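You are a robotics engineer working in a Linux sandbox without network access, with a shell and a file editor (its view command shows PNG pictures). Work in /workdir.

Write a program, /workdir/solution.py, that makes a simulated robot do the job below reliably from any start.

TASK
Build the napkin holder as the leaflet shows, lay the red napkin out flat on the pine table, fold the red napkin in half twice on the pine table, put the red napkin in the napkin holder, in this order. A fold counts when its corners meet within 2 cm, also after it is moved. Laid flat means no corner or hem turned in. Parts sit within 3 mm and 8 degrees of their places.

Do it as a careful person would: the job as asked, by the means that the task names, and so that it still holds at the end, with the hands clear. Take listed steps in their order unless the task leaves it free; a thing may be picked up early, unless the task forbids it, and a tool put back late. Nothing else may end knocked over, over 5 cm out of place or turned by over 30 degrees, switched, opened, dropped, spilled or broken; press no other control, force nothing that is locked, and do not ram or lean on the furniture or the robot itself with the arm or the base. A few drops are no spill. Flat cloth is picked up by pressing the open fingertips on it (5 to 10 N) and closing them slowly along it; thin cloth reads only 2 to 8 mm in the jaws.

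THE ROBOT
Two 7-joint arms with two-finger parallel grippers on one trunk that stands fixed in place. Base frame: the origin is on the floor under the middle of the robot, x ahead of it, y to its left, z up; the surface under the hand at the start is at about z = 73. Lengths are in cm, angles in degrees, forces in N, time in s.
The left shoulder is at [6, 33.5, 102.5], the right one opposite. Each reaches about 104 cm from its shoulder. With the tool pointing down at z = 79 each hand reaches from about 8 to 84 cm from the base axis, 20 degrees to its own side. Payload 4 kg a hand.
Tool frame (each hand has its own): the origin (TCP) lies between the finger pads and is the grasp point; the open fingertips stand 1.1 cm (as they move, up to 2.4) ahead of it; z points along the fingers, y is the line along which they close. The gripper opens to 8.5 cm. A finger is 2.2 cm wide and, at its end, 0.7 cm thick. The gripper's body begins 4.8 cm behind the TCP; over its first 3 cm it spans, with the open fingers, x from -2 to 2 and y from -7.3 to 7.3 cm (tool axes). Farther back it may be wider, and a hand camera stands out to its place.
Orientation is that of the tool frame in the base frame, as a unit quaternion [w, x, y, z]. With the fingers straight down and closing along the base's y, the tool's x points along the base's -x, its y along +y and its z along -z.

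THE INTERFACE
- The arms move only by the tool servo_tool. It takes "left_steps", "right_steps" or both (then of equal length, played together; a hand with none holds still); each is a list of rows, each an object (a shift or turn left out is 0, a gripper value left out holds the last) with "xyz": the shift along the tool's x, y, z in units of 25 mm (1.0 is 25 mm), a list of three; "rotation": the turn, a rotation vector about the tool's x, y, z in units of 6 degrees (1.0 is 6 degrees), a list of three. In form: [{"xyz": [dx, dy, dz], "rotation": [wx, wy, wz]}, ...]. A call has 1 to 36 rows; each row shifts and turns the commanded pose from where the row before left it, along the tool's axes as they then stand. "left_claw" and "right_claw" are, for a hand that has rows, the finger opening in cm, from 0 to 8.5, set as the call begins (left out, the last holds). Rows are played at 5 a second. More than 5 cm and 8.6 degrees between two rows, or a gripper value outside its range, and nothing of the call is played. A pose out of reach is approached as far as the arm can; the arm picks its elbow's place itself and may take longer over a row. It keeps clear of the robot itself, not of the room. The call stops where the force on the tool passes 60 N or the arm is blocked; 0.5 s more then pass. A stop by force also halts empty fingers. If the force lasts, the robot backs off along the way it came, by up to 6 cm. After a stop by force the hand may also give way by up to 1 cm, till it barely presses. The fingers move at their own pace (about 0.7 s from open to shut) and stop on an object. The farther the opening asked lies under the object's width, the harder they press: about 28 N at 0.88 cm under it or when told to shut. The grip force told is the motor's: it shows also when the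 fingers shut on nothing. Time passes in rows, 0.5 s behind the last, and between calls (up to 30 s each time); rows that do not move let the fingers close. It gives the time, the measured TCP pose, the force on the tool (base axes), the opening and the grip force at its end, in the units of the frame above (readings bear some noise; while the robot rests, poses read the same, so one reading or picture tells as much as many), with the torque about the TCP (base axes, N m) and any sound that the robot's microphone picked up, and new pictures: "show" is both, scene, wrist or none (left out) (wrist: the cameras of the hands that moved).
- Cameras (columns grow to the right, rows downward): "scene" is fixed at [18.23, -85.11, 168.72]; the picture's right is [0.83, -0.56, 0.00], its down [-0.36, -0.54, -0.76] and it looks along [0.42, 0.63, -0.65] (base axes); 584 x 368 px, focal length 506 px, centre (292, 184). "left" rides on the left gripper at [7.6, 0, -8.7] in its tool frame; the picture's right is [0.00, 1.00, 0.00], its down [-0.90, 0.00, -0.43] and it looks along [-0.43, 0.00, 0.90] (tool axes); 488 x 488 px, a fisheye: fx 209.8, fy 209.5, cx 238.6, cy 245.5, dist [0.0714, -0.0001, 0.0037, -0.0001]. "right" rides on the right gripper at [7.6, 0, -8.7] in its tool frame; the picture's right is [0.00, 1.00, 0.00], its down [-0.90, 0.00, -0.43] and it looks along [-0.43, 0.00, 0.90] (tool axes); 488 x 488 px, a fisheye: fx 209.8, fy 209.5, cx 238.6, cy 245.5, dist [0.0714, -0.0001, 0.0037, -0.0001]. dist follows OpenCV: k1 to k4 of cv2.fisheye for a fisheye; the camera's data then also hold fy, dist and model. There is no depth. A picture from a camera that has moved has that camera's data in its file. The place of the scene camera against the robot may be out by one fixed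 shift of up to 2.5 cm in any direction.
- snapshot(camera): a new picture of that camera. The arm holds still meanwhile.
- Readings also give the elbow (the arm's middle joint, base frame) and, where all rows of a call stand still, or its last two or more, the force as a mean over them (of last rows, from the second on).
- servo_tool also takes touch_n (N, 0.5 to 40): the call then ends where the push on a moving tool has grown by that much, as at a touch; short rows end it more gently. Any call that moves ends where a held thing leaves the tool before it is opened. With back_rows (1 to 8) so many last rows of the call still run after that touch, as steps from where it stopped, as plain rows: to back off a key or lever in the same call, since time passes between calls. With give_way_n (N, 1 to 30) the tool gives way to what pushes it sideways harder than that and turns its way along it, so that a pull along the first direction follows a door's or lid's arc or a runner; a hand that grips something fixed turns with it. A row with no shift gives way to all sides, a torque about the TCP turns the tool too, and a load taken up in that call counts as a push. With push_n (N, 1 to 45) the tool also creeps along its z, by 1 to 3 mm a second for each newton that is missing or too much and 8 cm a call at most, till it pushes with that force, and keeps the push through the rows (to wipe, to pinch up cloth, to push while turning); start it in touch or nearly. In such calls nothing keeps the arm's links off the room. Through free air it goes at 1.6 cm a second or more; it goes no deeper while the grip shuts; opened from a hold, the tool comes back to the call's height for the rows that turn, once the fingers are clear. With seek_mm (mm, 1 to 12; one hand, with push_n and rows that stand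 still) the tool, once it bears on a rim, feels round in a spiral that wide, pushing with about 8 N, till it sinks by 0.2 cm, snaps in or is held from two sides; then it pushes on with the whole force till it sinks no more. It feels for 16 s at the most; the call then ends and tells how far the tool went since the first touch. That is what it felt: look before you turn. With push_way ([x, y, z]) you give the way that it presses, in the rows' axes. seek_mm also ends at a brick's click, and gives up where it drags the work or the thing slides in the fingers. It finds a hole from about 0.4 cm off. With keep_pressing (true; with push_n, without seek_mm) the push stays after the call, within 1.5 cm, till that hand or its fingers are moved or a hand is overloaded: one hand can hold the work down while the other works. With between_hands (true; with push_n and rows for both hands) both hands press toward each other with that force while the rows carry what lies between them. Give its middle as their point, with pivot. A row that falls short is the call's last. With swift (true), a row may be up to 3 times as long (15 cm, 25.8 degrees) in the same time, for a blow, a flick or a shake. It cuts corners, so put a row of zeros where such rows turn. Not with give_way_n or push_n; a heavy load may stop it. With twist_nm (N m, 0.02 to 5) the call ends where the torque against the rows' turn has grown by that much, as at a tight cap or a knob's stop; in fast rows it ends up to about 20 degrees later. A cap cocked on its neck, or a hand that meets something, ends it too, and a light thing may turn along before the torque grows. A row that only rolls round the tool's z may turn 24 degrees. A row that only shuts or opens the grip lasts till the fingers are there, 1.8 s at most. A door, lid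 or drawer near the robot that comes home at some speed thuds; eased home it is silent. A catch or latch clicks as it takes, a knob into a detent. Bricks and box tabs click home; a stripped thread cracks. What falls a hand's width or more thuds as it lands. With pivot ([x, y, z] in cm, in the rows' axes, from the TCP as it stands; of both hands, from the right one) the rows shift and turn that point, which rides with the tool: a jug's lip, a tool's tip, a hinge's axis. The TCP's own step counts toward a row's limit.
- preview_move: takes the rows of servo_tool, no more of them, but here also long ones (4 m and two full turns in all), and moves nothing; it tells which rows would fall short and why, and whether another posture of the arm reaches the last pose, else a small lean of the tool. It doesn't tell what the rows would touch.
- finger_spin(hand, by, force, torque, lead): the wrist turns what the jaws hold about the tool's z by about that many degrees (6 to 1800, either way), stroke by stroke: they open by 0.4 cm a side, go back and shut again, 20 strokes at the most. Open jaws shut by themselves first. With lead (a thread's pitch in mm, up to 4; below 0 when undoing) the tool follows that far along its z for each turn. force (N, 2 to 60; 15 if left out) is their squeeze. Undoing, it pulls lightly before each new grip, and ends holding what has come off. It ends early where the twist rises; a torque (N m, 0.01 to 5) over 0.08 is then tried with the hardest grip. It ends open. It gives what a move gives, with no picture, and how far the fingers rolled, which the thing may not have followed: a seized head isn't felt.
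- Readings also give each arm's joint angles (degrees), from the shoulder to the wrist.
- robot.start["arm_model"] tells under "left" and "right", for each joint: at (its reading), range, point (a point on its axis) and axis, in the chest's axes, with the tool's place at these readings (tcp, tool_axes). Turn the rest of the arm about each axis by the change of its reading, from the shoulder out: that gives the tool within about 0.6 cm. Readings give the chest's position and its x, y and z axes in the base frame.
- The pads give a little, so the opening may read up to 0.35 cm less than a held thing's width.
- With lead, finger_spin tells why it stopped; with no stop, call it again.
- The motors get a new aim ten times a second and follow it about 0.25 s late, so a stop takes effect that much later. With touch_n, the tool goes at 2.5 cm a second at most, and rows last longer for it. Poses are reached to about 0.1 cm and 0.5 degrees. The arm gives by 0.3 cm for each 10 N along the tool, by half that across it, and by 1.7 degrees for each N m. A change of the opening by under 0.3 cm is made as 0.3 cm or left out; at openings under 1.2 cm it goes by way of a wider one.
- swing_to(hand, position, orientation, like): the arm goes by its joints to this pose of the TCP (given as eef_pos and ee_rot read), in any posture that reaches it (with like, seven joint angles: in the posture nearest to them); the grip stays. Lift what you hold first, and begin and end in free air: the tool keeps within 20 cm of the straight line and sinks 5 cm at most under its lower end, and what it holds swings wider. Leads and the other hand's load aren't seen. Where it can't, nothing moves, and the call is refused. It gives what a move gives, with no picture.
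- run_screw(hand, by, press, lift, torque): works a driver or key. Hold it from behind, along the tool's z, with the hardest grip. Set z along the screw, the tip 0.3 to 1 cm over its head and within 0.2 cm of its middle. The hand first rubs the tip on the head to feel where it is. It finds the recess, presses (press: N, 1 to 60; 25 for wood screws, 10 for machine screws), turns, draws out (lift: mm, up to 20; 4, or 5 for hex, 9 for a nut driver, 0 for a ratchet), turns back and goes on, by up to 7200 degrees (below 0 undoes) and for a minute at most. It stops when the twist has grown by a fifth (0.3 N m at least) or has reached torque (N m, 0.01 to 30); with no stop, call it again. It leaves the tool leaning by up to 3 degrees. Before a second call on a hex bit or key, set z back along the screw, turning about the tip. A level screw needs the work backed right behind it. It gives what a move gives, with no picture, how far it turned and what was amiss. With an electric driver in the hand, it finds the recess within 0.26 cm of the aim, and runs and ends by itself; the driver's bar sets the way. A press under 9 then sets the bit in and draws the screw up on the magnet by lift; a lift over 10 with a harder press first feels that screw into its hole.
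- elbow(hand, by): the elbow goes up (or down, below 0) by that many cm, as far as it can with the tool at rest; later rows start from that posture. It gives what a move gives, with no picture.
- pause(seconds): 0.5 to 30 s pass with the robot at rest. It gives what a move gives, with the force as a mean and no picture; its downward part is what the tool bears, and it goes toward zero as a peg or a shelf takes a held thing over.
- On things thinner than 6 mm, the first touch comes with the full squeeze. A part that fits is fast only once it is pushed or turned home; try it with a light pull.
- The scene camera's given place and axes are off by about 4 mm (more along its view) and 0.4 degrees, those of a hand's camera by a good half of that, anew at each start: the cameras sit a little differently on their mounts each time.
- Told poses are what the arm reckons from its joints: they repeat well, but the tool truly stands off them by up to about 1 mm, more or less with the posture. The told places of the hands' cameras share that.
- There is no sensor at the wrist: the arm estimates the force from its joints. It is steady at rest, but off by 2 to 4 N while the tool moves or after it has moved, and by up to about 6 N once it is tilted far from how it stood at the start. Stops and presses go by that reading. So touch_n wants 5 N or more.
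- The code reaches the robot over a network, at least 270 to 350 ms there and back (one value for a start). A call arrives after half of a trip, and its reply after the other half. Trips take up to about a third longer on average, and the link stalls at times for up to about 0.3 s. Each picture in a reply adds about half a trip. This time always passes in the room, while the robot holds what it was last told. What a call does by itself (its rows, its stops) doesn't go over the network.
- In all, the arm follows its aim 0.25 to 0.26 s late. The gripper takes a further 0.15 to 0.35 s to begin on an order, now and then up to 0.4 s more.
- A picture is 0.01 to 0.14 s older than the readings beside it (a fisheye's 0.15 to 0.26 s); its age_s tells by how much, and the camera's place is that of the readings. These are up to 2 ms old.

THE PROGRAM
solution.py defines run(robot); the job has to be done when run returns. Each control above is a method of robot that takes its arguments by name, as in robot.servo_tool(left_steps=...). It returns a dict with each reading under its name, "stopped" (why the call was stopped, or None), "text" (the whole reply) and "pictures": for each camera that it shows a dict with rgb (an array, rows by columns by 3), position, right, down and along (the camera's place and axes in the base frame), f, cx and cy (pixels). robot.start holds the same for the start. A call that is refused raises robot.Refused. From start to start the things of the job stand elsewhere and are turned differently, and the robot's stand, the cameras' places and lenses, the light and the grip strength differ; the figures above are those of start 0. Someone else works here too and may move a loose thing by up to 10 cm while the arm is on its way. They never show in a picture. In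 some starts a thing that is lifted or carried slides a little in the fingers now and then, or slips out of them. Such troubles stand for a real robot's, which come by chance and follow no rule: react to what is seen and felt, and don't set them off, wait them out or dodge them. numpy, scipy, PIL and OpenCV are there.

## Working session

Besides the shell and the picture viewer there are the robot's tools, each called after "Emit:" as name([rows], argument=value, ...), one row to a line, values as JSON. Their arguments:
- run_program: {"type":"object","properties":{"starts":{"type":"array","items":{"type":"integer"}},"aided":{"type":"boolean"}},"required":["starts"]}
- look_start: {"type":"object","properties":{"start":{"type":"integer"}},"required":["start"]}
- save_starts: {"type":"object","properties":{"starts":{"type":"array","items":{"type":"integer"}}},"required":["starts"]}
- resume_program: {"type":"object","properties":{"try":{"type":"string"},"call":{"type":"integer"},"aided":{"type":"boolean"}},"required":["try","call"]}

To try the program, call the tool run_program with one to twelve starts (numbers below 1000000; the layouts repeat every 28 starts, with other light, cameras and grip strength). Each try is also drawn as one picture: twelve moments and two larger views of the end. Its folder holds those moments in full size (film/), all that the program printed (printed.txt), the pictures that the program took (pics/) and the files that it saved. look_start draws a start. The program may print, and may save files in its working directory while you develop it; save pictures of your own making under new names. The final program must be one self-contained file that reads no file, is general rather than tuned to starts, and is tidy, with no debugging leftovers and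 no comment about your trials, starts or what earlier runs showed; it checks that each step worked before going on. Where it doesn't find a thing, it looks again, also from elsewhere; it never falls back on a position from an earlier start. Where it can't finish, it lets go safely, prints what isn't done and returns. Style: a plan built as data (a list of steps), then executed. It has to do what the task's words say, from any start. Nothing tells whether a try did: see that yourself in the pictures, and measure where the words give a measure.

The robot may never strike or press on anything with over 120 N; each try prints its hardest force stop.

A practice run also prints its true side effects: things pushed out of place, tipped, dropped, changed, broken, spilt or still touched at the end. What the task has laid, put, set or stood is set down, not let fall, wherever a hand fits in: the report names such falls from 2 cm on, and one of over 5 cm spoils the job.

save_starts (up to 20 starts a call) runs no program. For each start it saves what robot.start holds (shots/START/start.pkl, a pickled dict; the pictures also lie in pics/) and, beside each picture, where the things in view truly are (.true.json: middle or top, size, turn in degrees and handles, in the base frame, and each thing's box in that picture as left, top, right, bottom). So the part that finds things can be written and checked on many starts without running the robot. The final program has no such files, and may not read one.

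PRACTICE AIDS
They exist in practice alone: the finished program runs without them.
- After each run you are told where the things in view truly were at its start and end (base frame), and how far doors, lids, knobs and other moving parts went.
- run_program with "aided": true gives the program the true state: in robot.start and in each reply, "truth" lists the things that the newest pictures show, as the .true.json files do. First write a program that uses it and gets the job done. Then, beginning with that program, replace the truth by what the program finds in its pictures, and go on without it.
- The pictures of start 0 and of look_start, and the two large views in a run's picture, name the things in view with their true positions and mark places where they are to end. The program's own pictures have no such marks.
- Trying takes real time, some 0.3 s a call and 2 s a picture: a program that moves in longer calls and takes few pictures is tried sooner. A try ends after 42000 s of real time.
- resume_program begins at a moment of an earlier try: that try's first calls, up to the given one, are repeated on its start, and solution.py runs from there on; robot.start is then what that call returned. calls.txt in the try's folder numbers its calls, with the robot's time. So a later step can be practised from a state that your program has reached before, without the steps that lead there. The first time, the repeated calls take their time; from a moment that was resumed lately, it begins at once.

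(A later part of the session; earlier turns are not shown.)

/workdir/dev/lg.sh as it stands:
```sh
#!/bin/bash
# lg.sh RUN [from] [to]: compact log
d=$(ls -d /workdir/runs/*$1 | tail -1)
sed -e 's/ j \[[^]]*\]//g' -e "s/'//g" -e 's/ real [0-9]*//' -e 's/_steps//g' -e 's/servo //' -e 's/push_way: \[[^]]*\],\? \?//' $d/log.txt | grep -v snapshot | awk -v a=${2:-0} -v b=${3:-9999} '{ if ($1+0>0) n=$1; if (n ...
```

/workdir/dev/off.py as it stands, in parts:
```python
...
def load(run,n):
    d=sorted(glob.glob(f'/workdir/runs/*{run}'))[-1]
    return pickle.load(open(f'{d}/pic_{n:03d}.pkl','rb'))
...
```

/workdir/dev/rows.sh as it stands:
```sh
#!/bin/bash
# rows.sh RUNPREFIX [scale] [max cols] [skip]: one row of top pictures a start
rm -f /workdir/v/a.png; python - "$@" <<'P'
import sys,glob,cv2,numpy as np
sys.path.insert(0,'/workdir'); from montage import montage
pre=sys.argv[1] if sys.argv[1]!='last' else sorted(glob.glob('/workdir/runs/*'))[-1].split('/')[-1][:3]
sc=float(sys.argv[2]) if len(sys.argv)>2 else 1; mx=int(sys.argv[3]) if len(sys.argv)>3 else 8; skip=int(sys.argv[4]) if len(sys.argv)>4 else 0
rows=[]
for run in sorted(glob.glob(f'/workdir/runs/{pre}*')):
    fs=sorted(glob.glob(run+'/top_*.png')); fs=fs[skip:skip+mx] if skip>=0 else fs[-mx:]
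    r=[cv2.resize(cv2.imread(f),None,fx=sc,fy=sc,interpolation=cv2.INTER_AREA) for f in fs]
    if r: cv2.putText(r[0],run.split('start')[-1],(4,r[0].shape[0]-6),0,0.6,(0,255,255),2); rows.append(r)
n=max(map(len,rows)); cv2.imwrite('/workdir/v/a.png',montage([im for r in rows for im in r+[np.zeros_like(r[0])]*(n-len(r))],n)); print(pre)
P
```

```bash
cd /workdir && for d in runs/039*; do echo $d; grep -h ">> \(jut\|clamped\|flipped\|held\|F1\|F2\|hang\|laid\|END\)" $d/log.txt | cut -c7-125; done; dev/rows.sh last 0.5 9 3
```

```text
runs/039_start0
jut 1.2 [-4.9 10.3]
jut 0.8 [-0.   0.3]
clamped 73 3 [-15.0, -2.2, -1.2] 1 [26.9, -40.3, 27.7] z [72.6, 73.1, 73.3, 73.0]
flipped 76 3 [-11.2, -4.4, 6.0] 1 [26.9, -40.3, 27.7] z [73.2, 73.1, 73.3, 73.0]
held 79 0-1 0.2 1.7 0.1 | 3-2 5.7 10.7 -0.1 top 75.5 w [0.15, 0.0]
F1 84 0-1 0.2 1.7 0.1 | 3-2 6.3 10.4 -0.1 top 74.9 w [8.47, 0.0]
jut 89.5 [-0.2  8.5]
jut 1.0 [-2.4  3.2]
jut -0.4 [-0.2  0.1]
clamped 107 0 [6.7, -1.2, -1.5] 2 [20.8, -43.5, 26.5] z [74.1, 73.4, 73.3, 73.2]
flipped 110 0 [5.8, 2.7, -0.2] 2 [20.8, -43.6, 26.4] z [74.7, 75.0, 73.3, 73.2]
held 113 max 10.4 at -19.0 32.0 : 0.8 -1.5 0.9 | 2.3 -1.1 0.5 | 2.5 -2.0 0.2 | -5.6 4.6 0.2 top 75.5 w [0.2, 0.0]
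F2 118 max 10.4 at -18.9 29.7 : 0.8 -1.5 0.4 | 2.3 -1.1 0.2 | 2.6 -1.9 0.2 | -5.6 4.5 0.2 top 75.4 w [8.53, 0.0]
jut 127.9 [-1.  16.4]
jut 1.5 [-2.1  3.4]
jut 0.2 [-0.3  0.6]
jut 0.7 [-0.2  0.4]
jut 0.2 [-0.1  0.4]
jut 0.5 [-0.2  0.4]
runs/039_start20
jut 9.0 [-3.2 10.2]
jut 1.3 [-0.3  0.9]
jut 0.7 [-0.3  0.3]
clamped 78 3 [-15.0, -0.8, 0.2] 1 [15.0, -47.4, 25.2] z [73.9, 73.1, 73.1, 73.1]
flipped 81 3 [-13.0, -4.5, 3.9] 1 [15.0, -47.4, 25.2] z [76.5, 73.1, 73.1, 75.0]
held 84 0-1 -2.3 8.3 0.0 | 3-2 8.1 13.7 0.0 top 76.2 w [0.16, 0.0]
F1 89 0-1 -2.7 8.3 0.0 | 3-2 8.8 13.4 0.0 top 76.2 w [8.48, 0.0]
jut 87.1 [-1.5 10.1]
jut 1.5 [-2.3  3.3]
jut -0.7 [-0.1  0.1]
clamped 112 0 [-0.5, 1.3, 2.1] 2 [9.6, -49.5, 24.3] z [73.1, 73.1, 73.1, 73.1]
runs/039_start22
jut 1.3 [-4.7  8.7]
jut 0.3 [-0.1  0.4]
jut 0.2 [-0.1  0.3]
clamped 76 3 [-15.0, -2.6, -1.1] 1 [23.1, -43.9, 27.0] z [71.6, 73.1, 73.2, 72.9]
flipped 79 3 [-13.0, -6.2, 1.4] 1 [23.1, -43.8, 27.0] z [73.2, 73.1, 73.2, 78.0]
held 82 0-1 0.2 0.2 0.0 | 3-2 2.6 8.0 0.0 top 75.2 w [0.17, 0.0]
F1 87 0-1 0.2 0.2 0.0 | 3-2 2.7 7.9 0.0 top 75.4 w [8.51, 0.0]
jut 88.6 [-0.2  8.3]
jut 2.8 [-2.4  3.1]
jut -0.2 [-0.2  0.2]
clamped 110 0 [8.4, -1.5, -0.8] 2 [16.2, -46.6, 25.8] z [73.4, 73.2, 73.2, 73.2]
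flipped 113 0 [7.8, 3.0, -0.2] 2 [16.2, -46.6, 25.7] z [74.6, 74.0, 73.2, 73.2]
held 116 max 9.1 at -19.3 31.3 : 2.1 -0.6 0.5 | 2.5 -0.0 0.4 | 1.8 -1.0 0.1 | -6.4 1.6 0.1 top 75.5 w [0.2, 0.0]
F2 121 max 9.0 at -19.3 31.4 : 2.0 -0.5 0.3 | 2.5 -0.0 0.3 | 1.8 -1.1 0.1 | -6.3 1.6 0.1 top 74.6 w [8.51, 0.0]
jut 129.1 [-0.7 13.8]
jut -0.6 [-2.2  3.2]
jut 0.4 [-0.2  0.5]
jut -1.1 [-0.1  0. ]
clamped 152 1 [0.5, -0.0, -2.9] 3 [20.8, -70.3, 26.8] z [75.8, 75.9, 75.5, 73.1]
hang 154 max 10.0 at -23.6 45.7 : -0.9 0.1 27.9 | -1.6 0.0 27.7 | -0.3 0.1 27.4 | 2.7 -0.2 18.6 top 100.9 w [0.23, 0.0]
laid 159 max 7.7 at -2.5 5.4 : -1.7 0.3 6.7 | -2.0 -0.1 6.6 | -1.2 0.7 6.2 | 4.9 -0.9 3.3 top 79.7 w [0.23, 0.0]
END 163 max 9.8 at -4.3 7.0 : -2.3 0.9 3.2 | -2.6 0.2 3.2 | -2.0 1.4 3.1 | 6.8 -2.5 3.3 top 78.0 w [8.51, 0.0]
runs/039_start25
jut 2.6 [-4.3  8.7]
jut 0.5 [-0.2  0.2]
clamped 71 3 [-15.2, -2.0, -0.7] 1 [17.8, -46.7, 25.9] z [74.3, 73.1, 73.1, 72.9]
flipped 74 3 [-12.9, -5.9, 2.7] 1 [17.8, -46.7, 25.9] z [73.2, 73.1, 73.1, 76.6]
held 77 0-1 -6.6 8.4 1.9 | 3-2 1.9 8.3 0.1 top 75.8 w [0.16, 0.0]
F1 82 0-1 -6.9 8.3 1.9 | 3-2 2.3 8.2 0.1 top 75.7 w [8.52, 0.0]
jut 88.8 [-0.3  8.9]
jut 0.8 [-2.3  3.5]
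jut -0.1 [-0.1  0.2]
clamped 105 0 [-1.3, 3.8, 2.4] 2 [10.2, -48.4, 24.6] z [74.5, 73.3, 73.1, 73.2]
flipped 108 0 [-2.0, 0.8, 1.5] 2 [10.2, -48.4, 24.6] z [74.3, 73.2, 73.1, 73.2]
held 111 max 11.4 at -23.3 34.0 : -2.8 3.2 0.8 | -0.8 3.0 0.2 | 5.9 -4.1 0.1 | -2.3 -2.1 0.1 top 75.5 w [0.32, 0.0]
F2 116 max 11.5 at -23.3 33.3 : -2.8 3.3 0.8 | -0.8 3.0 0.3 | 6.0 -4.1 0.1 | -2.3 -2.2 0.2 top 75.3 w [8.52, 0.0]
jut 134.3 [-0.1 15. ]
jut -0.0 [-2.1  2.9]
jut 1.3 [-0.1  0.5]
jut 1.1 [-0.1  0.3]
clamped 147 2 [-0.0, 0.1, -2.8] 0 [7.9, -70.4, 23.8] z [73.4, 73.2, 75.8, 73.1]
hang 149 0-3 -4.6 8.7 2.7 | 1-2 -1.1 -7.1 -27.0 top 100.6 w [0.16, 0.0]
laid 155 0-1 -18.3 9.9 -4.0 | 3-2 3.2 1.6 -20.7 top 96.5 w [0.16, 0.0]
END 160 0-1 -18.3 9.7 -3.4 | 3-2 2.5 9.0 -3.0 top 79.5 w [8.52, 0.0]
runs/039_start8
jut 11.3 [-2.4 10.1]
jut 0.8 [-0.2  0.5]
jut 0.9 [-0.1  0.2]
clamped 80 3 [-15.1, -2.4, -0.8] 1 [18.8, -46.1, 26.2] z [71.8, 73.1, 73.4, 72.6]
flipped 83 0 [12.1, -3.7, 5.5] 1 [18.8, -46.1, 26.2] z [73.1, 73.1, 73.4, 73.4]
held 86 0-1 -0.2 2.9 0.4 | 3-2 2.2 8.1 0.0 top 76.3 w [0.16, 0.0]
F1 91 0-1 -0.2 3.0 0.4 | 3-2 2.2 8.2 0.0 top 76.2 w [8.51, 0.0]
jut 89.4 [-0.3  8.1]
jut 1.3 [-2.3  3.3]
jut -0.3 [-0.   0.1]
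clamped 114 0 [4.9, -0.1, -1.8] 2 [11.7, -47.8, 24.6] z [75.0, 73.7, 73.4, 73.4]
flipped 117 0 [4.5, 1.4, -0.6] 2 [11.7, -47.8, 24.6] z [75.7, 74.4, 73.4, 73.4]
held 120 max 9.0 at -21.7 31.1 : 0.3 -0.5 0.7 | 0.8 2.7 0.1 | 3.9 -1.8 0.3 | -5.0 -0.4 0.3 top 77.5 w [0.2, 0.0]
F2 125 max 9.0 at -21.6 30.5 : 0.4 -0.1 0.3 | 0.7 2.7 0.1 | 3.9 -1.9 0.3 | -5.0 -0.6 0.3 top 76.9 w [8.51, 0.0]
jut 135.3 [ 0.7 14.2]
jut 1.6 [-2.   3.1]
jut 0.0 [-0.1  0.2]
clamped 149 2 [-0.2, -0.1, -1.0] 3 [15.3, -75.0, 25.3] z [74.7, 73.3, 74.4, 73.3]
hang 151 max 8.0 at -24.7 45.8 : -0.7 -0.3 26.3 | -2.5 -0.2 24.5 | -1.4 -0.3 26.0 | 4.5 0.7 20.7 top 99.6 w [0.29, 0.0]
laid 157 max 8.6 at -15.8 17.6 : -0.3 -0.6 18.5 | -1.8 -2.0 16.9 | -0.9 -1.1 18.2 | 3.0 3.6 12.5 top 91.8 w [0.29, 0.0]
END 162 max 8.8 at -13.8 14.4 : 0.7 -0.7 5.7 | -1.2 -2.7 3.9 | -2.2 -1.2 4.1 | 2.6 4.6 0.7 top 78.7 w [8.51, 0.0]
runs/039_start9
jut 2.2 [-5.3 10.7]
jut -0.3 [-0.8  0.9]
jut -0.5 [-0.7  0.1]
clamped 80 3 [-14.9, -0.8, 0.1] 1 [19.2, -46.9, 26.0] z [72.5, 73.1, 73.1, 73.1]
flipped 83 3 [-14.4, 2.2, 1.7] 1 [19.2, -46.9, 26.0] z [73.6, 73.1, 73.1, 73.4]
held 86 0-1 -1.5 10.0 0.0 | 3-2 3.1 7.1 0.0 top 76.4 w [0.17, 0.0]
F1 91 0-1 -2.0 9.9 0.0 | 3-2 3.3 7.3 0.0 top 76.4 w [8.48, 0.0]
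jut 87.2 [-1.7  9.9]
jut 0.4 [-2.3  3.7]
jut -0.5 [-0.1  0.1]
clamped 114 0 [-1.4, 0.7, 1.3] 2 [13.7, -49.3, 25.1] z [73.2, 73.1, 73.1, 73.1]
039
```

View /workdir/v/a.png

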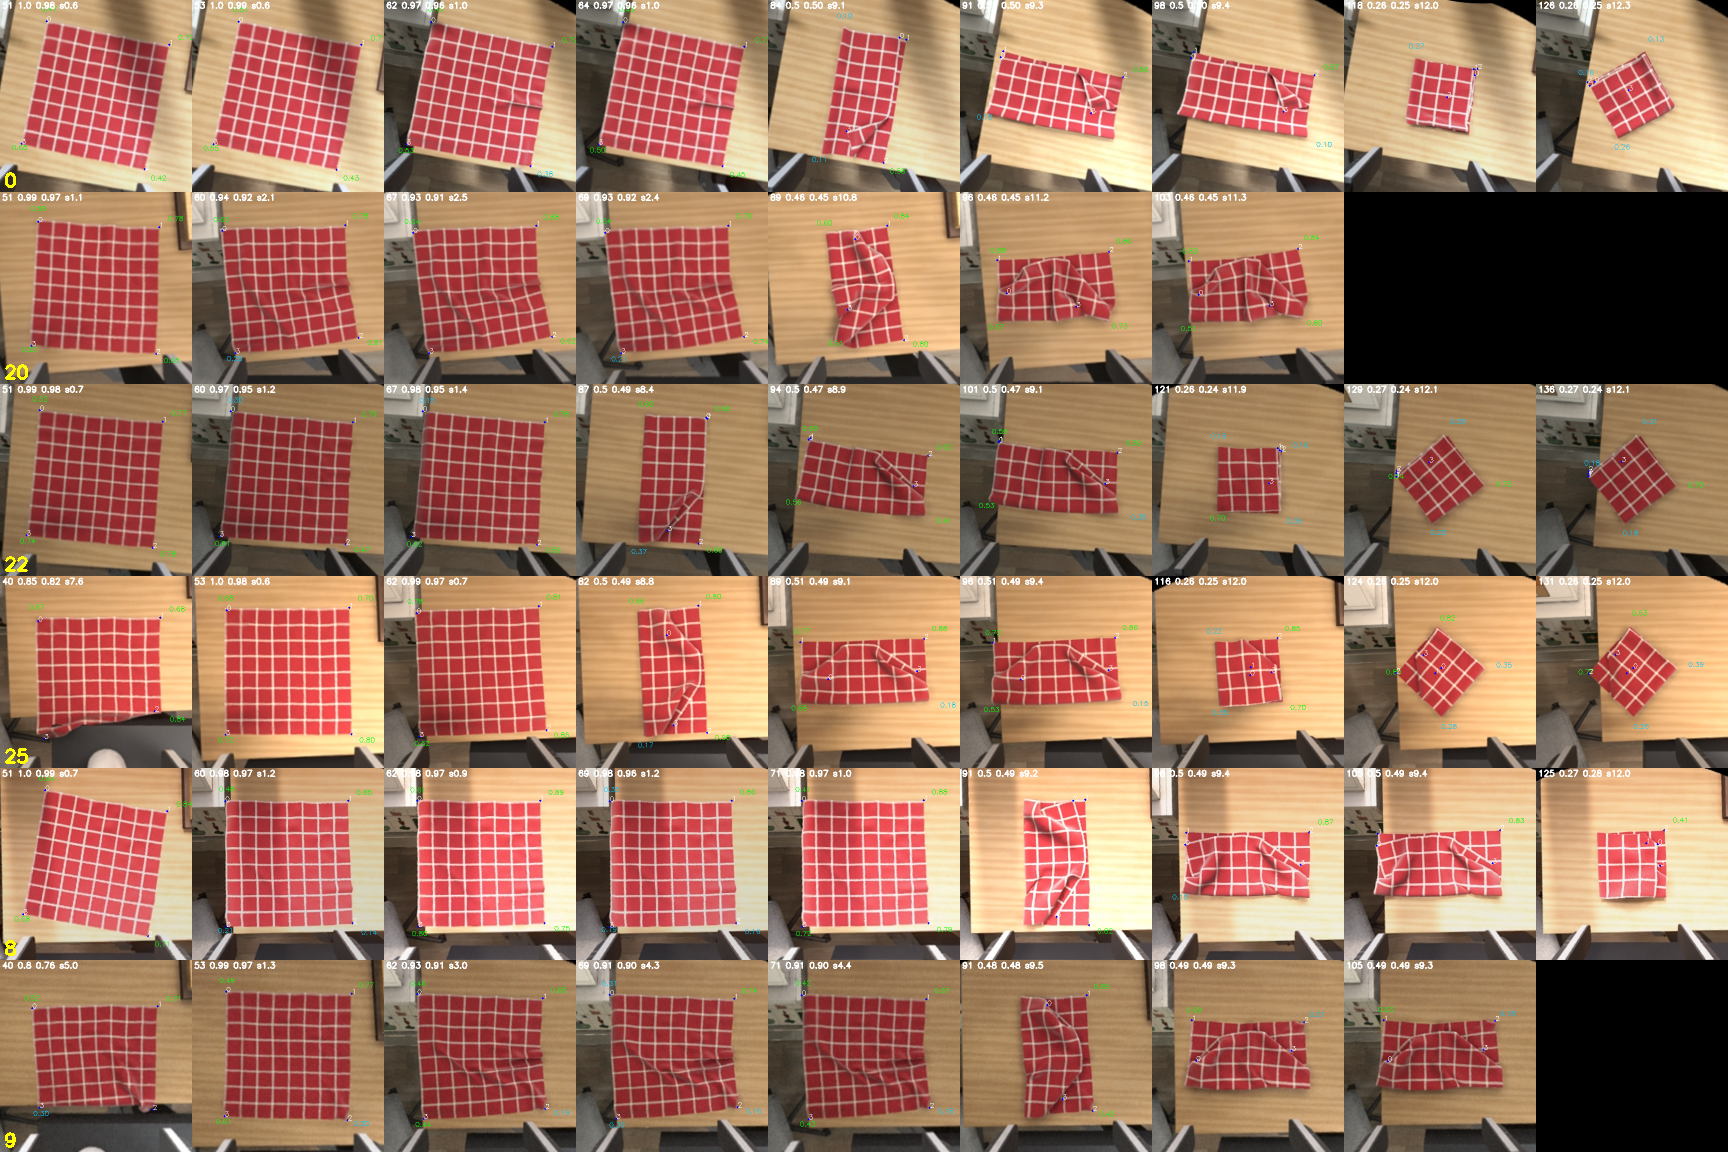

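```bash
cd /workdir && W=260 dev/lg.sh 039_start8 152 157;  W=150 dev/lg.sh 039_start0 141 148; W=150 dev/lg.sh 039_start22 102 118
```

```text
152 {left: 36} t 342.2  | l [56.18, 2.75, 104.99] w 0.29 g 35.7 F [-2.1, 0.6, -0.9] ## left hand out of reach, approached as far as the arm can: row 28 (row 28: joint 1 at its end (1 is at the shoulder); short by 0.4 cm and 0.0 degrees)
153 {left: 11} t 343.2  | l [56.51, 2.59, 104.94] w 0.29 g 35.5 F [-2.3, 0.9, 0.1] ## left hand out of reach, approached as far as the arm can: row 1 (row 1: joint 1 at its end (1 is at the shoulder); short by 1.1 cm and 1.0 degrees)
154 {left: 5} t 345.0  | l [56.51, 2.59, 104.96] w 0.29 g 36.2 F [-2.4, 0.8, 0.3]
155 {left: 36} t 346.3  | l [57.05, 2.17, 104.63] w 0.29 g 36.0 F [-1.8, -0.1, 0.8] ## left hand out of reach, approached as far as the arm can: row 2 (row 2: joint 1 at its end (1 is at the shoulder); short by 1.1 cm and 0.0 degrees)
156 {left: 17} t 350.5  | l [49.36, 9.41, 92.65] w 0.29 g 35.9 F [-0.6, -0.2, 0.4]
   >> laid 157 max 8.6 at -15.8 17.6 : -0.3 -0.6 18.5 | -1.8 -2.0 16.9 | -0.9 -1.1 18.2 | 3.0 3.6 12.5 top 91.8 w [0.29, 0.0]
141 {left: 6, left_claw: 8.5} t 300.3  | l [55.39, 48.97, 78.02] w 8.53 g 0.1 F [1.8, -0.7, 0.1]
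142 {left: 3} t 301.7  | l [55.38, 48.88, 74.8] w 8.53 g 0.0 F [1.2, -1.4, -0.8]
143 {push_n: 8.0, left: 5} t 303.5  | l [55.44, 48.92, 74.28] w 8.55 g 0.8 F [0.3, -1.0, 8.2]
144 {left: 1, push_n: 8.0} t 304.5  | l [55.41, 49.26, 74.23] w 8.6 g 1.8 F [1.4, -2.9, 6.4]
145 {left: 4} t 306.1  | l [55.19, 49.34, 81.75] w 8.53 g 0.1 F [0.8, -0.2, -0.7]
146 {left: 5, left_claw: 8.5} t 307.9  | l [47.89, 51.12, 93.58] w 8.53 g 0.0 F [2.4, -0.2, -2.4]
   >> look 147 0.26 top 75.3 err [37.1, 32.3, 10.4, 10.4] box [15.7 15.6 16.2 14.5] [0.2 0.4 0.7 1. ] short 12.3
   >> jut 0.2 [-0.1  0.4]
148 {left: 6, left_claw: 8.5} t 310.5  | l [55.41, 49.05, 78.07] w 8.53 g 0.1 F [0.8, 0.5, -1.1]
102 {left: 9, left_claw: 6.0} t 224.2  | l [50.85, 52.61, 77.77] w 6.04 g 0.1 F [1.2, -1.7, -0.8]
103 {left: 12, touch_n: 8} t 228.6  | l [50.73, 49.35, 75.97] w 6.04 g 0.0 F [0.9, -0.9, -1.2]
105 {left: 1, left_claw: 4.5} t 230.6  | l [50.71, 50.04, 75.84] w 4.52 g 0.0 F [0.9, -1.6, -0.5]
106 {left: 1, left_claw: 3.2} t 232.1  | l [50.87, 50.68, 75.72] w 3.23 g 0.0 F [0.6, -0.5, -0.7]
107 {left: 1, left_claw: 2.0} t 233.6  | l [50.76, 51.15, 75.54] w 2.05 g 0.0 F [1.2, -1.2, -1.1]
108 {left: 4, left_claw: 0.0} t 235.6  | l [50.75, 51.14, 75.6] w 0.2 g 34.8 F [1.1, -1.1, 1.1]
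   >> clamped 110 0 [8.4, -1.5, -0.8] 2 [16.2, -46.6, 25.8] z [73.4, 73.2, 73.2, 73.2]
111 {left: 21} t 241.4  | l [50.17, 42.76, 78.05] w 0.2 g 34.2 F [-0.4, 1.5, 0.0]
   >> flipped 113 0 [7.8, 3.0, -0.2] 2 [16.2, -46.6, 25.7] z [74.6, 74.0, 73.2, 73.2]
114 {left: 30} t 249.1  | l [48.75, 20.93, 75.88] w 0.2 g 35.2 F [0.4, 1.9, 0.6]
   >> held 116 max 9.1 at -19.3 31.3 : 2.1 -0.6 0.5 | 2.5 -0.0 0.4 | 1.8 -1.0 0.1 | -6.4 1.6 0.1 top 75.5 w [0.2, 0.0]
117 {left: 4, left_claw: 1.4} t 252.0  | l [48.75, 20.94, 75.9] w 1.39 g 0.0 F [0.3, 1.9, 0.4]
118 {left: 10} t 254.8  | l [48.2, 15.93, 76.66] w 1.39 g 0.0 F [0.3, 1.4, 0.5]
```

```bash
cd /workdir && grep -h "^15[0-6] " runs/039_start{8,22}/log.txt | grep -o "l \[.*j \[[^]]*\]" | sed 's/ w .* j / j /'; grep -h "^15[0-4] " runs/039_start25/log.txt | cut -c1-330|head -3; python - <<'P'
import pickle
s=pickle.load(open('/workdir/shots/8/start.pkl','rb'))
for h in ('left','right'): print(s['arm_model'][h])
P
grep -h "at its end" runs/*/log.txt | grep -o "[a-z]* hand out\|joint [0-9] at its end" | paste - - | sort | uniq -c
```

```text
l [39.41, 38.21, 100.36] j [114, -54, 68, 109, 49, 95, -53]
l [56.18, 2.75, 104.99] j [175, -54, 90, 66, 60, 94, -111]
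l [56.51, 2.59, 104.94] j [175, -54, 91, 66, 60, 93, -111]
l [56.51, 2.59, 104.96] j [175, -54, 90, 66, 60, 93, -111]
l [57.05, 2.17, 104.63] j [175, -53, 94, 66, 58, 89, -109]
l [49.36, 9.41, 92.65] j [170, -58, 98, 85, 55, 89, -117]
l [50.78, 51.21, 75.59] j [-24, 68, 34, 70, -54, 93, 74]
l [49.69, 35.9, 100.39] j [37, 29, 64, 92, -27, 76, 34]
l [71.16, -10.76, 104.48] j [50, 55, 63, 44, -66, 73, -50]
l [78.18, -19.13, 98.23] j [49, 66, 60, 38, -74, 53, -51]
150 servo {'left_steps': 36} t 335.7 real 1288  | l [60.09, 2.65, 105.16] w 0.16 g 32.4 F [-0.2, 0.2, 1.1] j [176, -56, 90, 62, 64, 92, -109] ## left hand out of reach, approached as far as the arm can: row 35 (row 35: joint 1 at its end (1 is at the shoulder); short by 1.5 cm and 1.0 degrees)
151 servo {'left_steps': 11} t 336.7 real 1295  | l [60.25, 2.58, 105.22] w 0.16 g 31.6 F [-0.3, 0.8, 1.0] j [176, -56, 90, 62, 64, 92, -108] ## left hand out of reach, approached as far as the arm can: row 1 (row 1: joint 1 at its end (1 is at the shoulder); short by 1.3 cm and 1.0 degrees)
152 servo {'left_steps': 5} t 338.5 real 1309  | l [60.23, 2.58, 105.21] w 0.16 g 31.7 F [-0.3, 0.8, 0.9] j [176, -56, 90, 62, 64, 92, -108]
{'at': [5.49, 19.8, -32.64, 79.69, 10.53, 83.54, 142.25], 'range': [[-175.0, 175.0], [-126.0, 126.0], [-175.0, 175.0], [2.0, 145.0], [-175.0, 175.0], [-117.0, 117.0], [-175.0, 175.0]], 'point': [[6.0, 33.0, -12.84], [6.05, 33.53, 0.0], [13.21, 33.49, 19.79], [19.93, 32.3, 39.7], [35.93, 19.11, 37.48], [44.24, 12.65, 36.29], [44.22, 12.62, 19.54]], 'axis': [[0.0, 0.0, -1.0], [0.0957, 0.9954, 0.0], [0.3372, -0.0324, 0.9409], [0.5858, 0.7896, -0.1827], [0.7854, -0.6086, -0.1123], [0.6124, 0.7905, -0.0011], [-0.0005, -0.001, -1.0]], 'slides': [False, False, False, False, False, False, False], 'tcp': [44.21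, 12.61, 5.34], 'tool_axes': [[-1.0, 0.0002, 0.0005], [0.0002, 1.0, -0.001], [-0.0005, -0.001, -1.0]]}
{'at': [-36.39, 29.55, -73.11, 82.31, 28.17, 88.46, 144.83], 'range': [[-175.0, 175.0], [-126.0, 126.0], [-175.0, 175.0], [2.0, 145.0], [-175.0, 175.0], [-117.0, 117.0], [-175.0, 175.0]], 'point': [[6.0, -33.0, -12.84], [5.68, -33.43, 0.0], [13.66, -40.1, 18.3], [21.69, -45.79, 36.9], [38.41, -33.33, 36.67], [47.06, -27.22, 36.4], [47.07, -27.19, 19.65]], 'axis': [[0.0, 0.0, 1.0], [0.5933, 0.805, 0.0], [-0.3971, 0.2926, -0.8699], [-0.4977, 0.7277, 0.472], [-0.8173, -0.5756, 0.0256], [-0.5758, 0.8176, 0.0001], [-0.001, -0.0008, 1.0]], 'slides': [False, False, False, False, False, False, False], 'tcp': [47.08, -27.18, 5.45], 'tool_axes': [[-1.0, 0.0003, -0.001], [0.0003, 1.0, 0.0009], [0.001, 0.0008, -1.0]]}
      1 joint 1 at its end	
      4 joint 1 at its end	left hand out
      1 joint 4 at its end	left hand out
      7 joint 4 at its end	right hand out
      2 joint 5 at its end	right hand out
      1 joint 7 at its end	left hand out
      6 left hand out	joint 1 at its end
      2 left hand out	joint 4 at its end
      1 left hand out	joint 6 at its end
      1 left hand out	joint 7 at its end
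      3 left hand out	left hand out
      1 left hand out	right hand out
```

```bash
cd /workdir && for r in 039_start8 039_start22; do grep -h "| l \[" runs/$r/log.txt | sed 's/^\([0-9]*\) .*| l \[\([^]]*\)\] w [^j]* j \[\([^]]*\)\].*/\1: \3/' | awk 'NR%6==0' | tr '\n' ';'; echo; done; for r in 021_start2 021_start9; do grep -h "| r \[" runs/$r/log.txt | sed 's/^\([0-9]*\) .*| r \[\([^]]*\)\] w [^j]* j \[\([^]]*\)\].*/\1: \3/' | awk 'NR%25==0' | tr '\n' ';'; echo; done; grep -h "^[0-9]* \(swing\|elbow\)" runs/*/log.txt | head -3 | cut -c1-300
```

```text
14: 5, 52, 12, 73, -11, 55, 8;21: 0, 31, 15, 126, -18, 26, -58;31: 1, 18, 23, 79, -7, 84, -35;39: 1, 34, 15, 118, -16, 31, 19;50: 19, -2, 12, 117, 1, 58, -8;58: 1, 26, 14, 125, -13, 30, 22;66: -4, 38, 8, 128, -18, 15, 26;75: -39, 58, 21, 92, -41, 77, 81;87: 77, 68, 64, 111, -34, 52, -1;94: 20, 40, 23, 128, -45, 21, 130;101: 27, 46, 44, 125, -61, 35, 64;109: 99, -70, 130, 92, 18, 65, 30;121: 175, -80, 106, 111, 77, 106, -105;128: 136, -89, 87, 131, 88, 91, -42;135: 118, -88, 87, 124, 87, 91, -62;142: 91, -104, 81, 94, 61, 94, -10;152: 175, -54, 90, 66, 60, 94, -111;159: 175, -71, 91, 78, 70, 95, -120;
14: 13, 70, 34, 35, -35, 70, 12;21: 31, 44, 50, 114, -48, 46, -54;31: 15, 37, 53, 57, -29, 97, -41;39: 13, 48, 38, 94, -36, 51, 33;50: 43, 13, 43, 104, -11, 60, 8;58: 17, 38, 32, 106, -28, 44, 35;65: 17, 38, 32, 107, -28, 44, 35;73: -29, 66, 23, 70, -46, 88, 69;85: 74, 64, 69, 88, -25, 71, -4;92: 31, 44, 50, 104, -44, 52, 44;99: 27, 43, 50, 107, -42, 50, 48;107: -24, 68, 35, 71, -55, 93, 75;119: 76, 71, 79, 88, -35, 76, 4;126: 30, 62, 63, 105, -66, 59, -24;133: 14, 51, 41, 107, -49, 42, 59;140: 14, 50, 40, 107, -49, 42, 59;148: -23, 68, 34, 72, -54, 93, 74;157: 49, 66, 60, 38, -74, 53, -51;
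36: 2, 36, -22, 97, 17, 40, 0;68: 17, 61, -12, 53, 11, 66, -32;100: 26, 61, -12, 45, 15, 55, -10;131: 11, 55, -8, 54, 9, 61, -8;164: -8, 84, -49, 128, 3, -83, 56;193: -10, 62, -61, 88, -122, -66, 141;224: 5, 61, -63, 68, -127, -80, 144;
38: 0, 66, -51, 52, 29, 68, 58;73: 0, 74, -39, 25, 37, 86, 77;104: -5, 58, -33, 68, 14, 59, -18;137: -20, 56, -63, 84, 51, 71, -44;168: 11, 60, -58, 89, 62, 56, -37;200: 61, 62, 32, 130, -2, -73, -30;
```

```bash
cd /workdir && grep -h "^10[1-9] " runs/039_start8/log.txt | grep servo | sed 's/ w [^j]* j / j /; s/servo//' | cut -c1-260; cat runs/03[5-9]*/log.txt runs/021*/log.txt | grep -o "## .*" | sed 's/[0-9.]\+/N/g' | cut -c1-150 | sort | uniq -c | sort -rn | head -14
```

```text
101  {'push_n': 8.0, 'push_way': [0.0, 0.0, 1.0], 'left_steps': 5} t 229.1 real 711  | l [41.72, 35.47, 74.21] j [27, 46, 44, 125, -61, 35, 64]
102  {'left_steps': 4, 'push_n': 8.0} t 230.7 real 719  | l [39.37, 38.64, 74.16] j [19, 44, 42, 129, -65, 32, 74]
103  {'left_steps': 4} t 232.4 real 725  | l [39.29, 38.62, 81.97] j [30, 35, 56, 127, -47, 42, 58]
104  {'left_steps': 5, 'left_claw': 8.5} t 234.7 real 730  | l [31.88, 38.6, 93.42] j [88, 11, 115, 134, -17, 46, 36]
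106  {'left_steps': 9, 'left_claw': 6.0} t 239.2 real 740  | l [39.04, 54.7, 77.83] j [98, -68, 130, 89, 17, 70, 31]
107  {'left_steps': 12, 'touch_n': 8} t 243.6 real 751  | l [39.04, 51.74, 75.95] j [99, -69, 130, 94, 17, 64, 30]
109  {'left_steps': 1, 'left_claw': 4.5} t 245.6 real 762  | l [39.07, 52.47, 75.85] j [99, -70, 130, 92, 18, 65, 30]
     29 ## right hand out of reach, approached as far as the arm can: row N (row N: the arm would meet the other arm; short by N cm and N degrees)
     14 ## left hand out of reach, approached as far as the arm can: row N (row N: joint N at its end (N is at the shoulder); short by N cm and N degrees)
      6 ## left hand out of reach, approached as far as the arm can: row N (row N: joint N, N at its end (N is at the shoulder); short by N cm and N degrees)
      5 ## stops so far: N, the hardest at N N
      2 ## right hand out of reach, approached as far as the arm can: row N (row N: joint N at its end (N is at the shoulder); short by N cm and N degrees)
      1 ## left hand out of reach, approached as far as the arm can: row N (row N: the arm would meet the robot's body; short by N cm and N degrees)
      1 ## left hand out of reach, approached as far as the arm can: row N (row N: the arm would meet the other arm; short by N cm and N degrees)
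```

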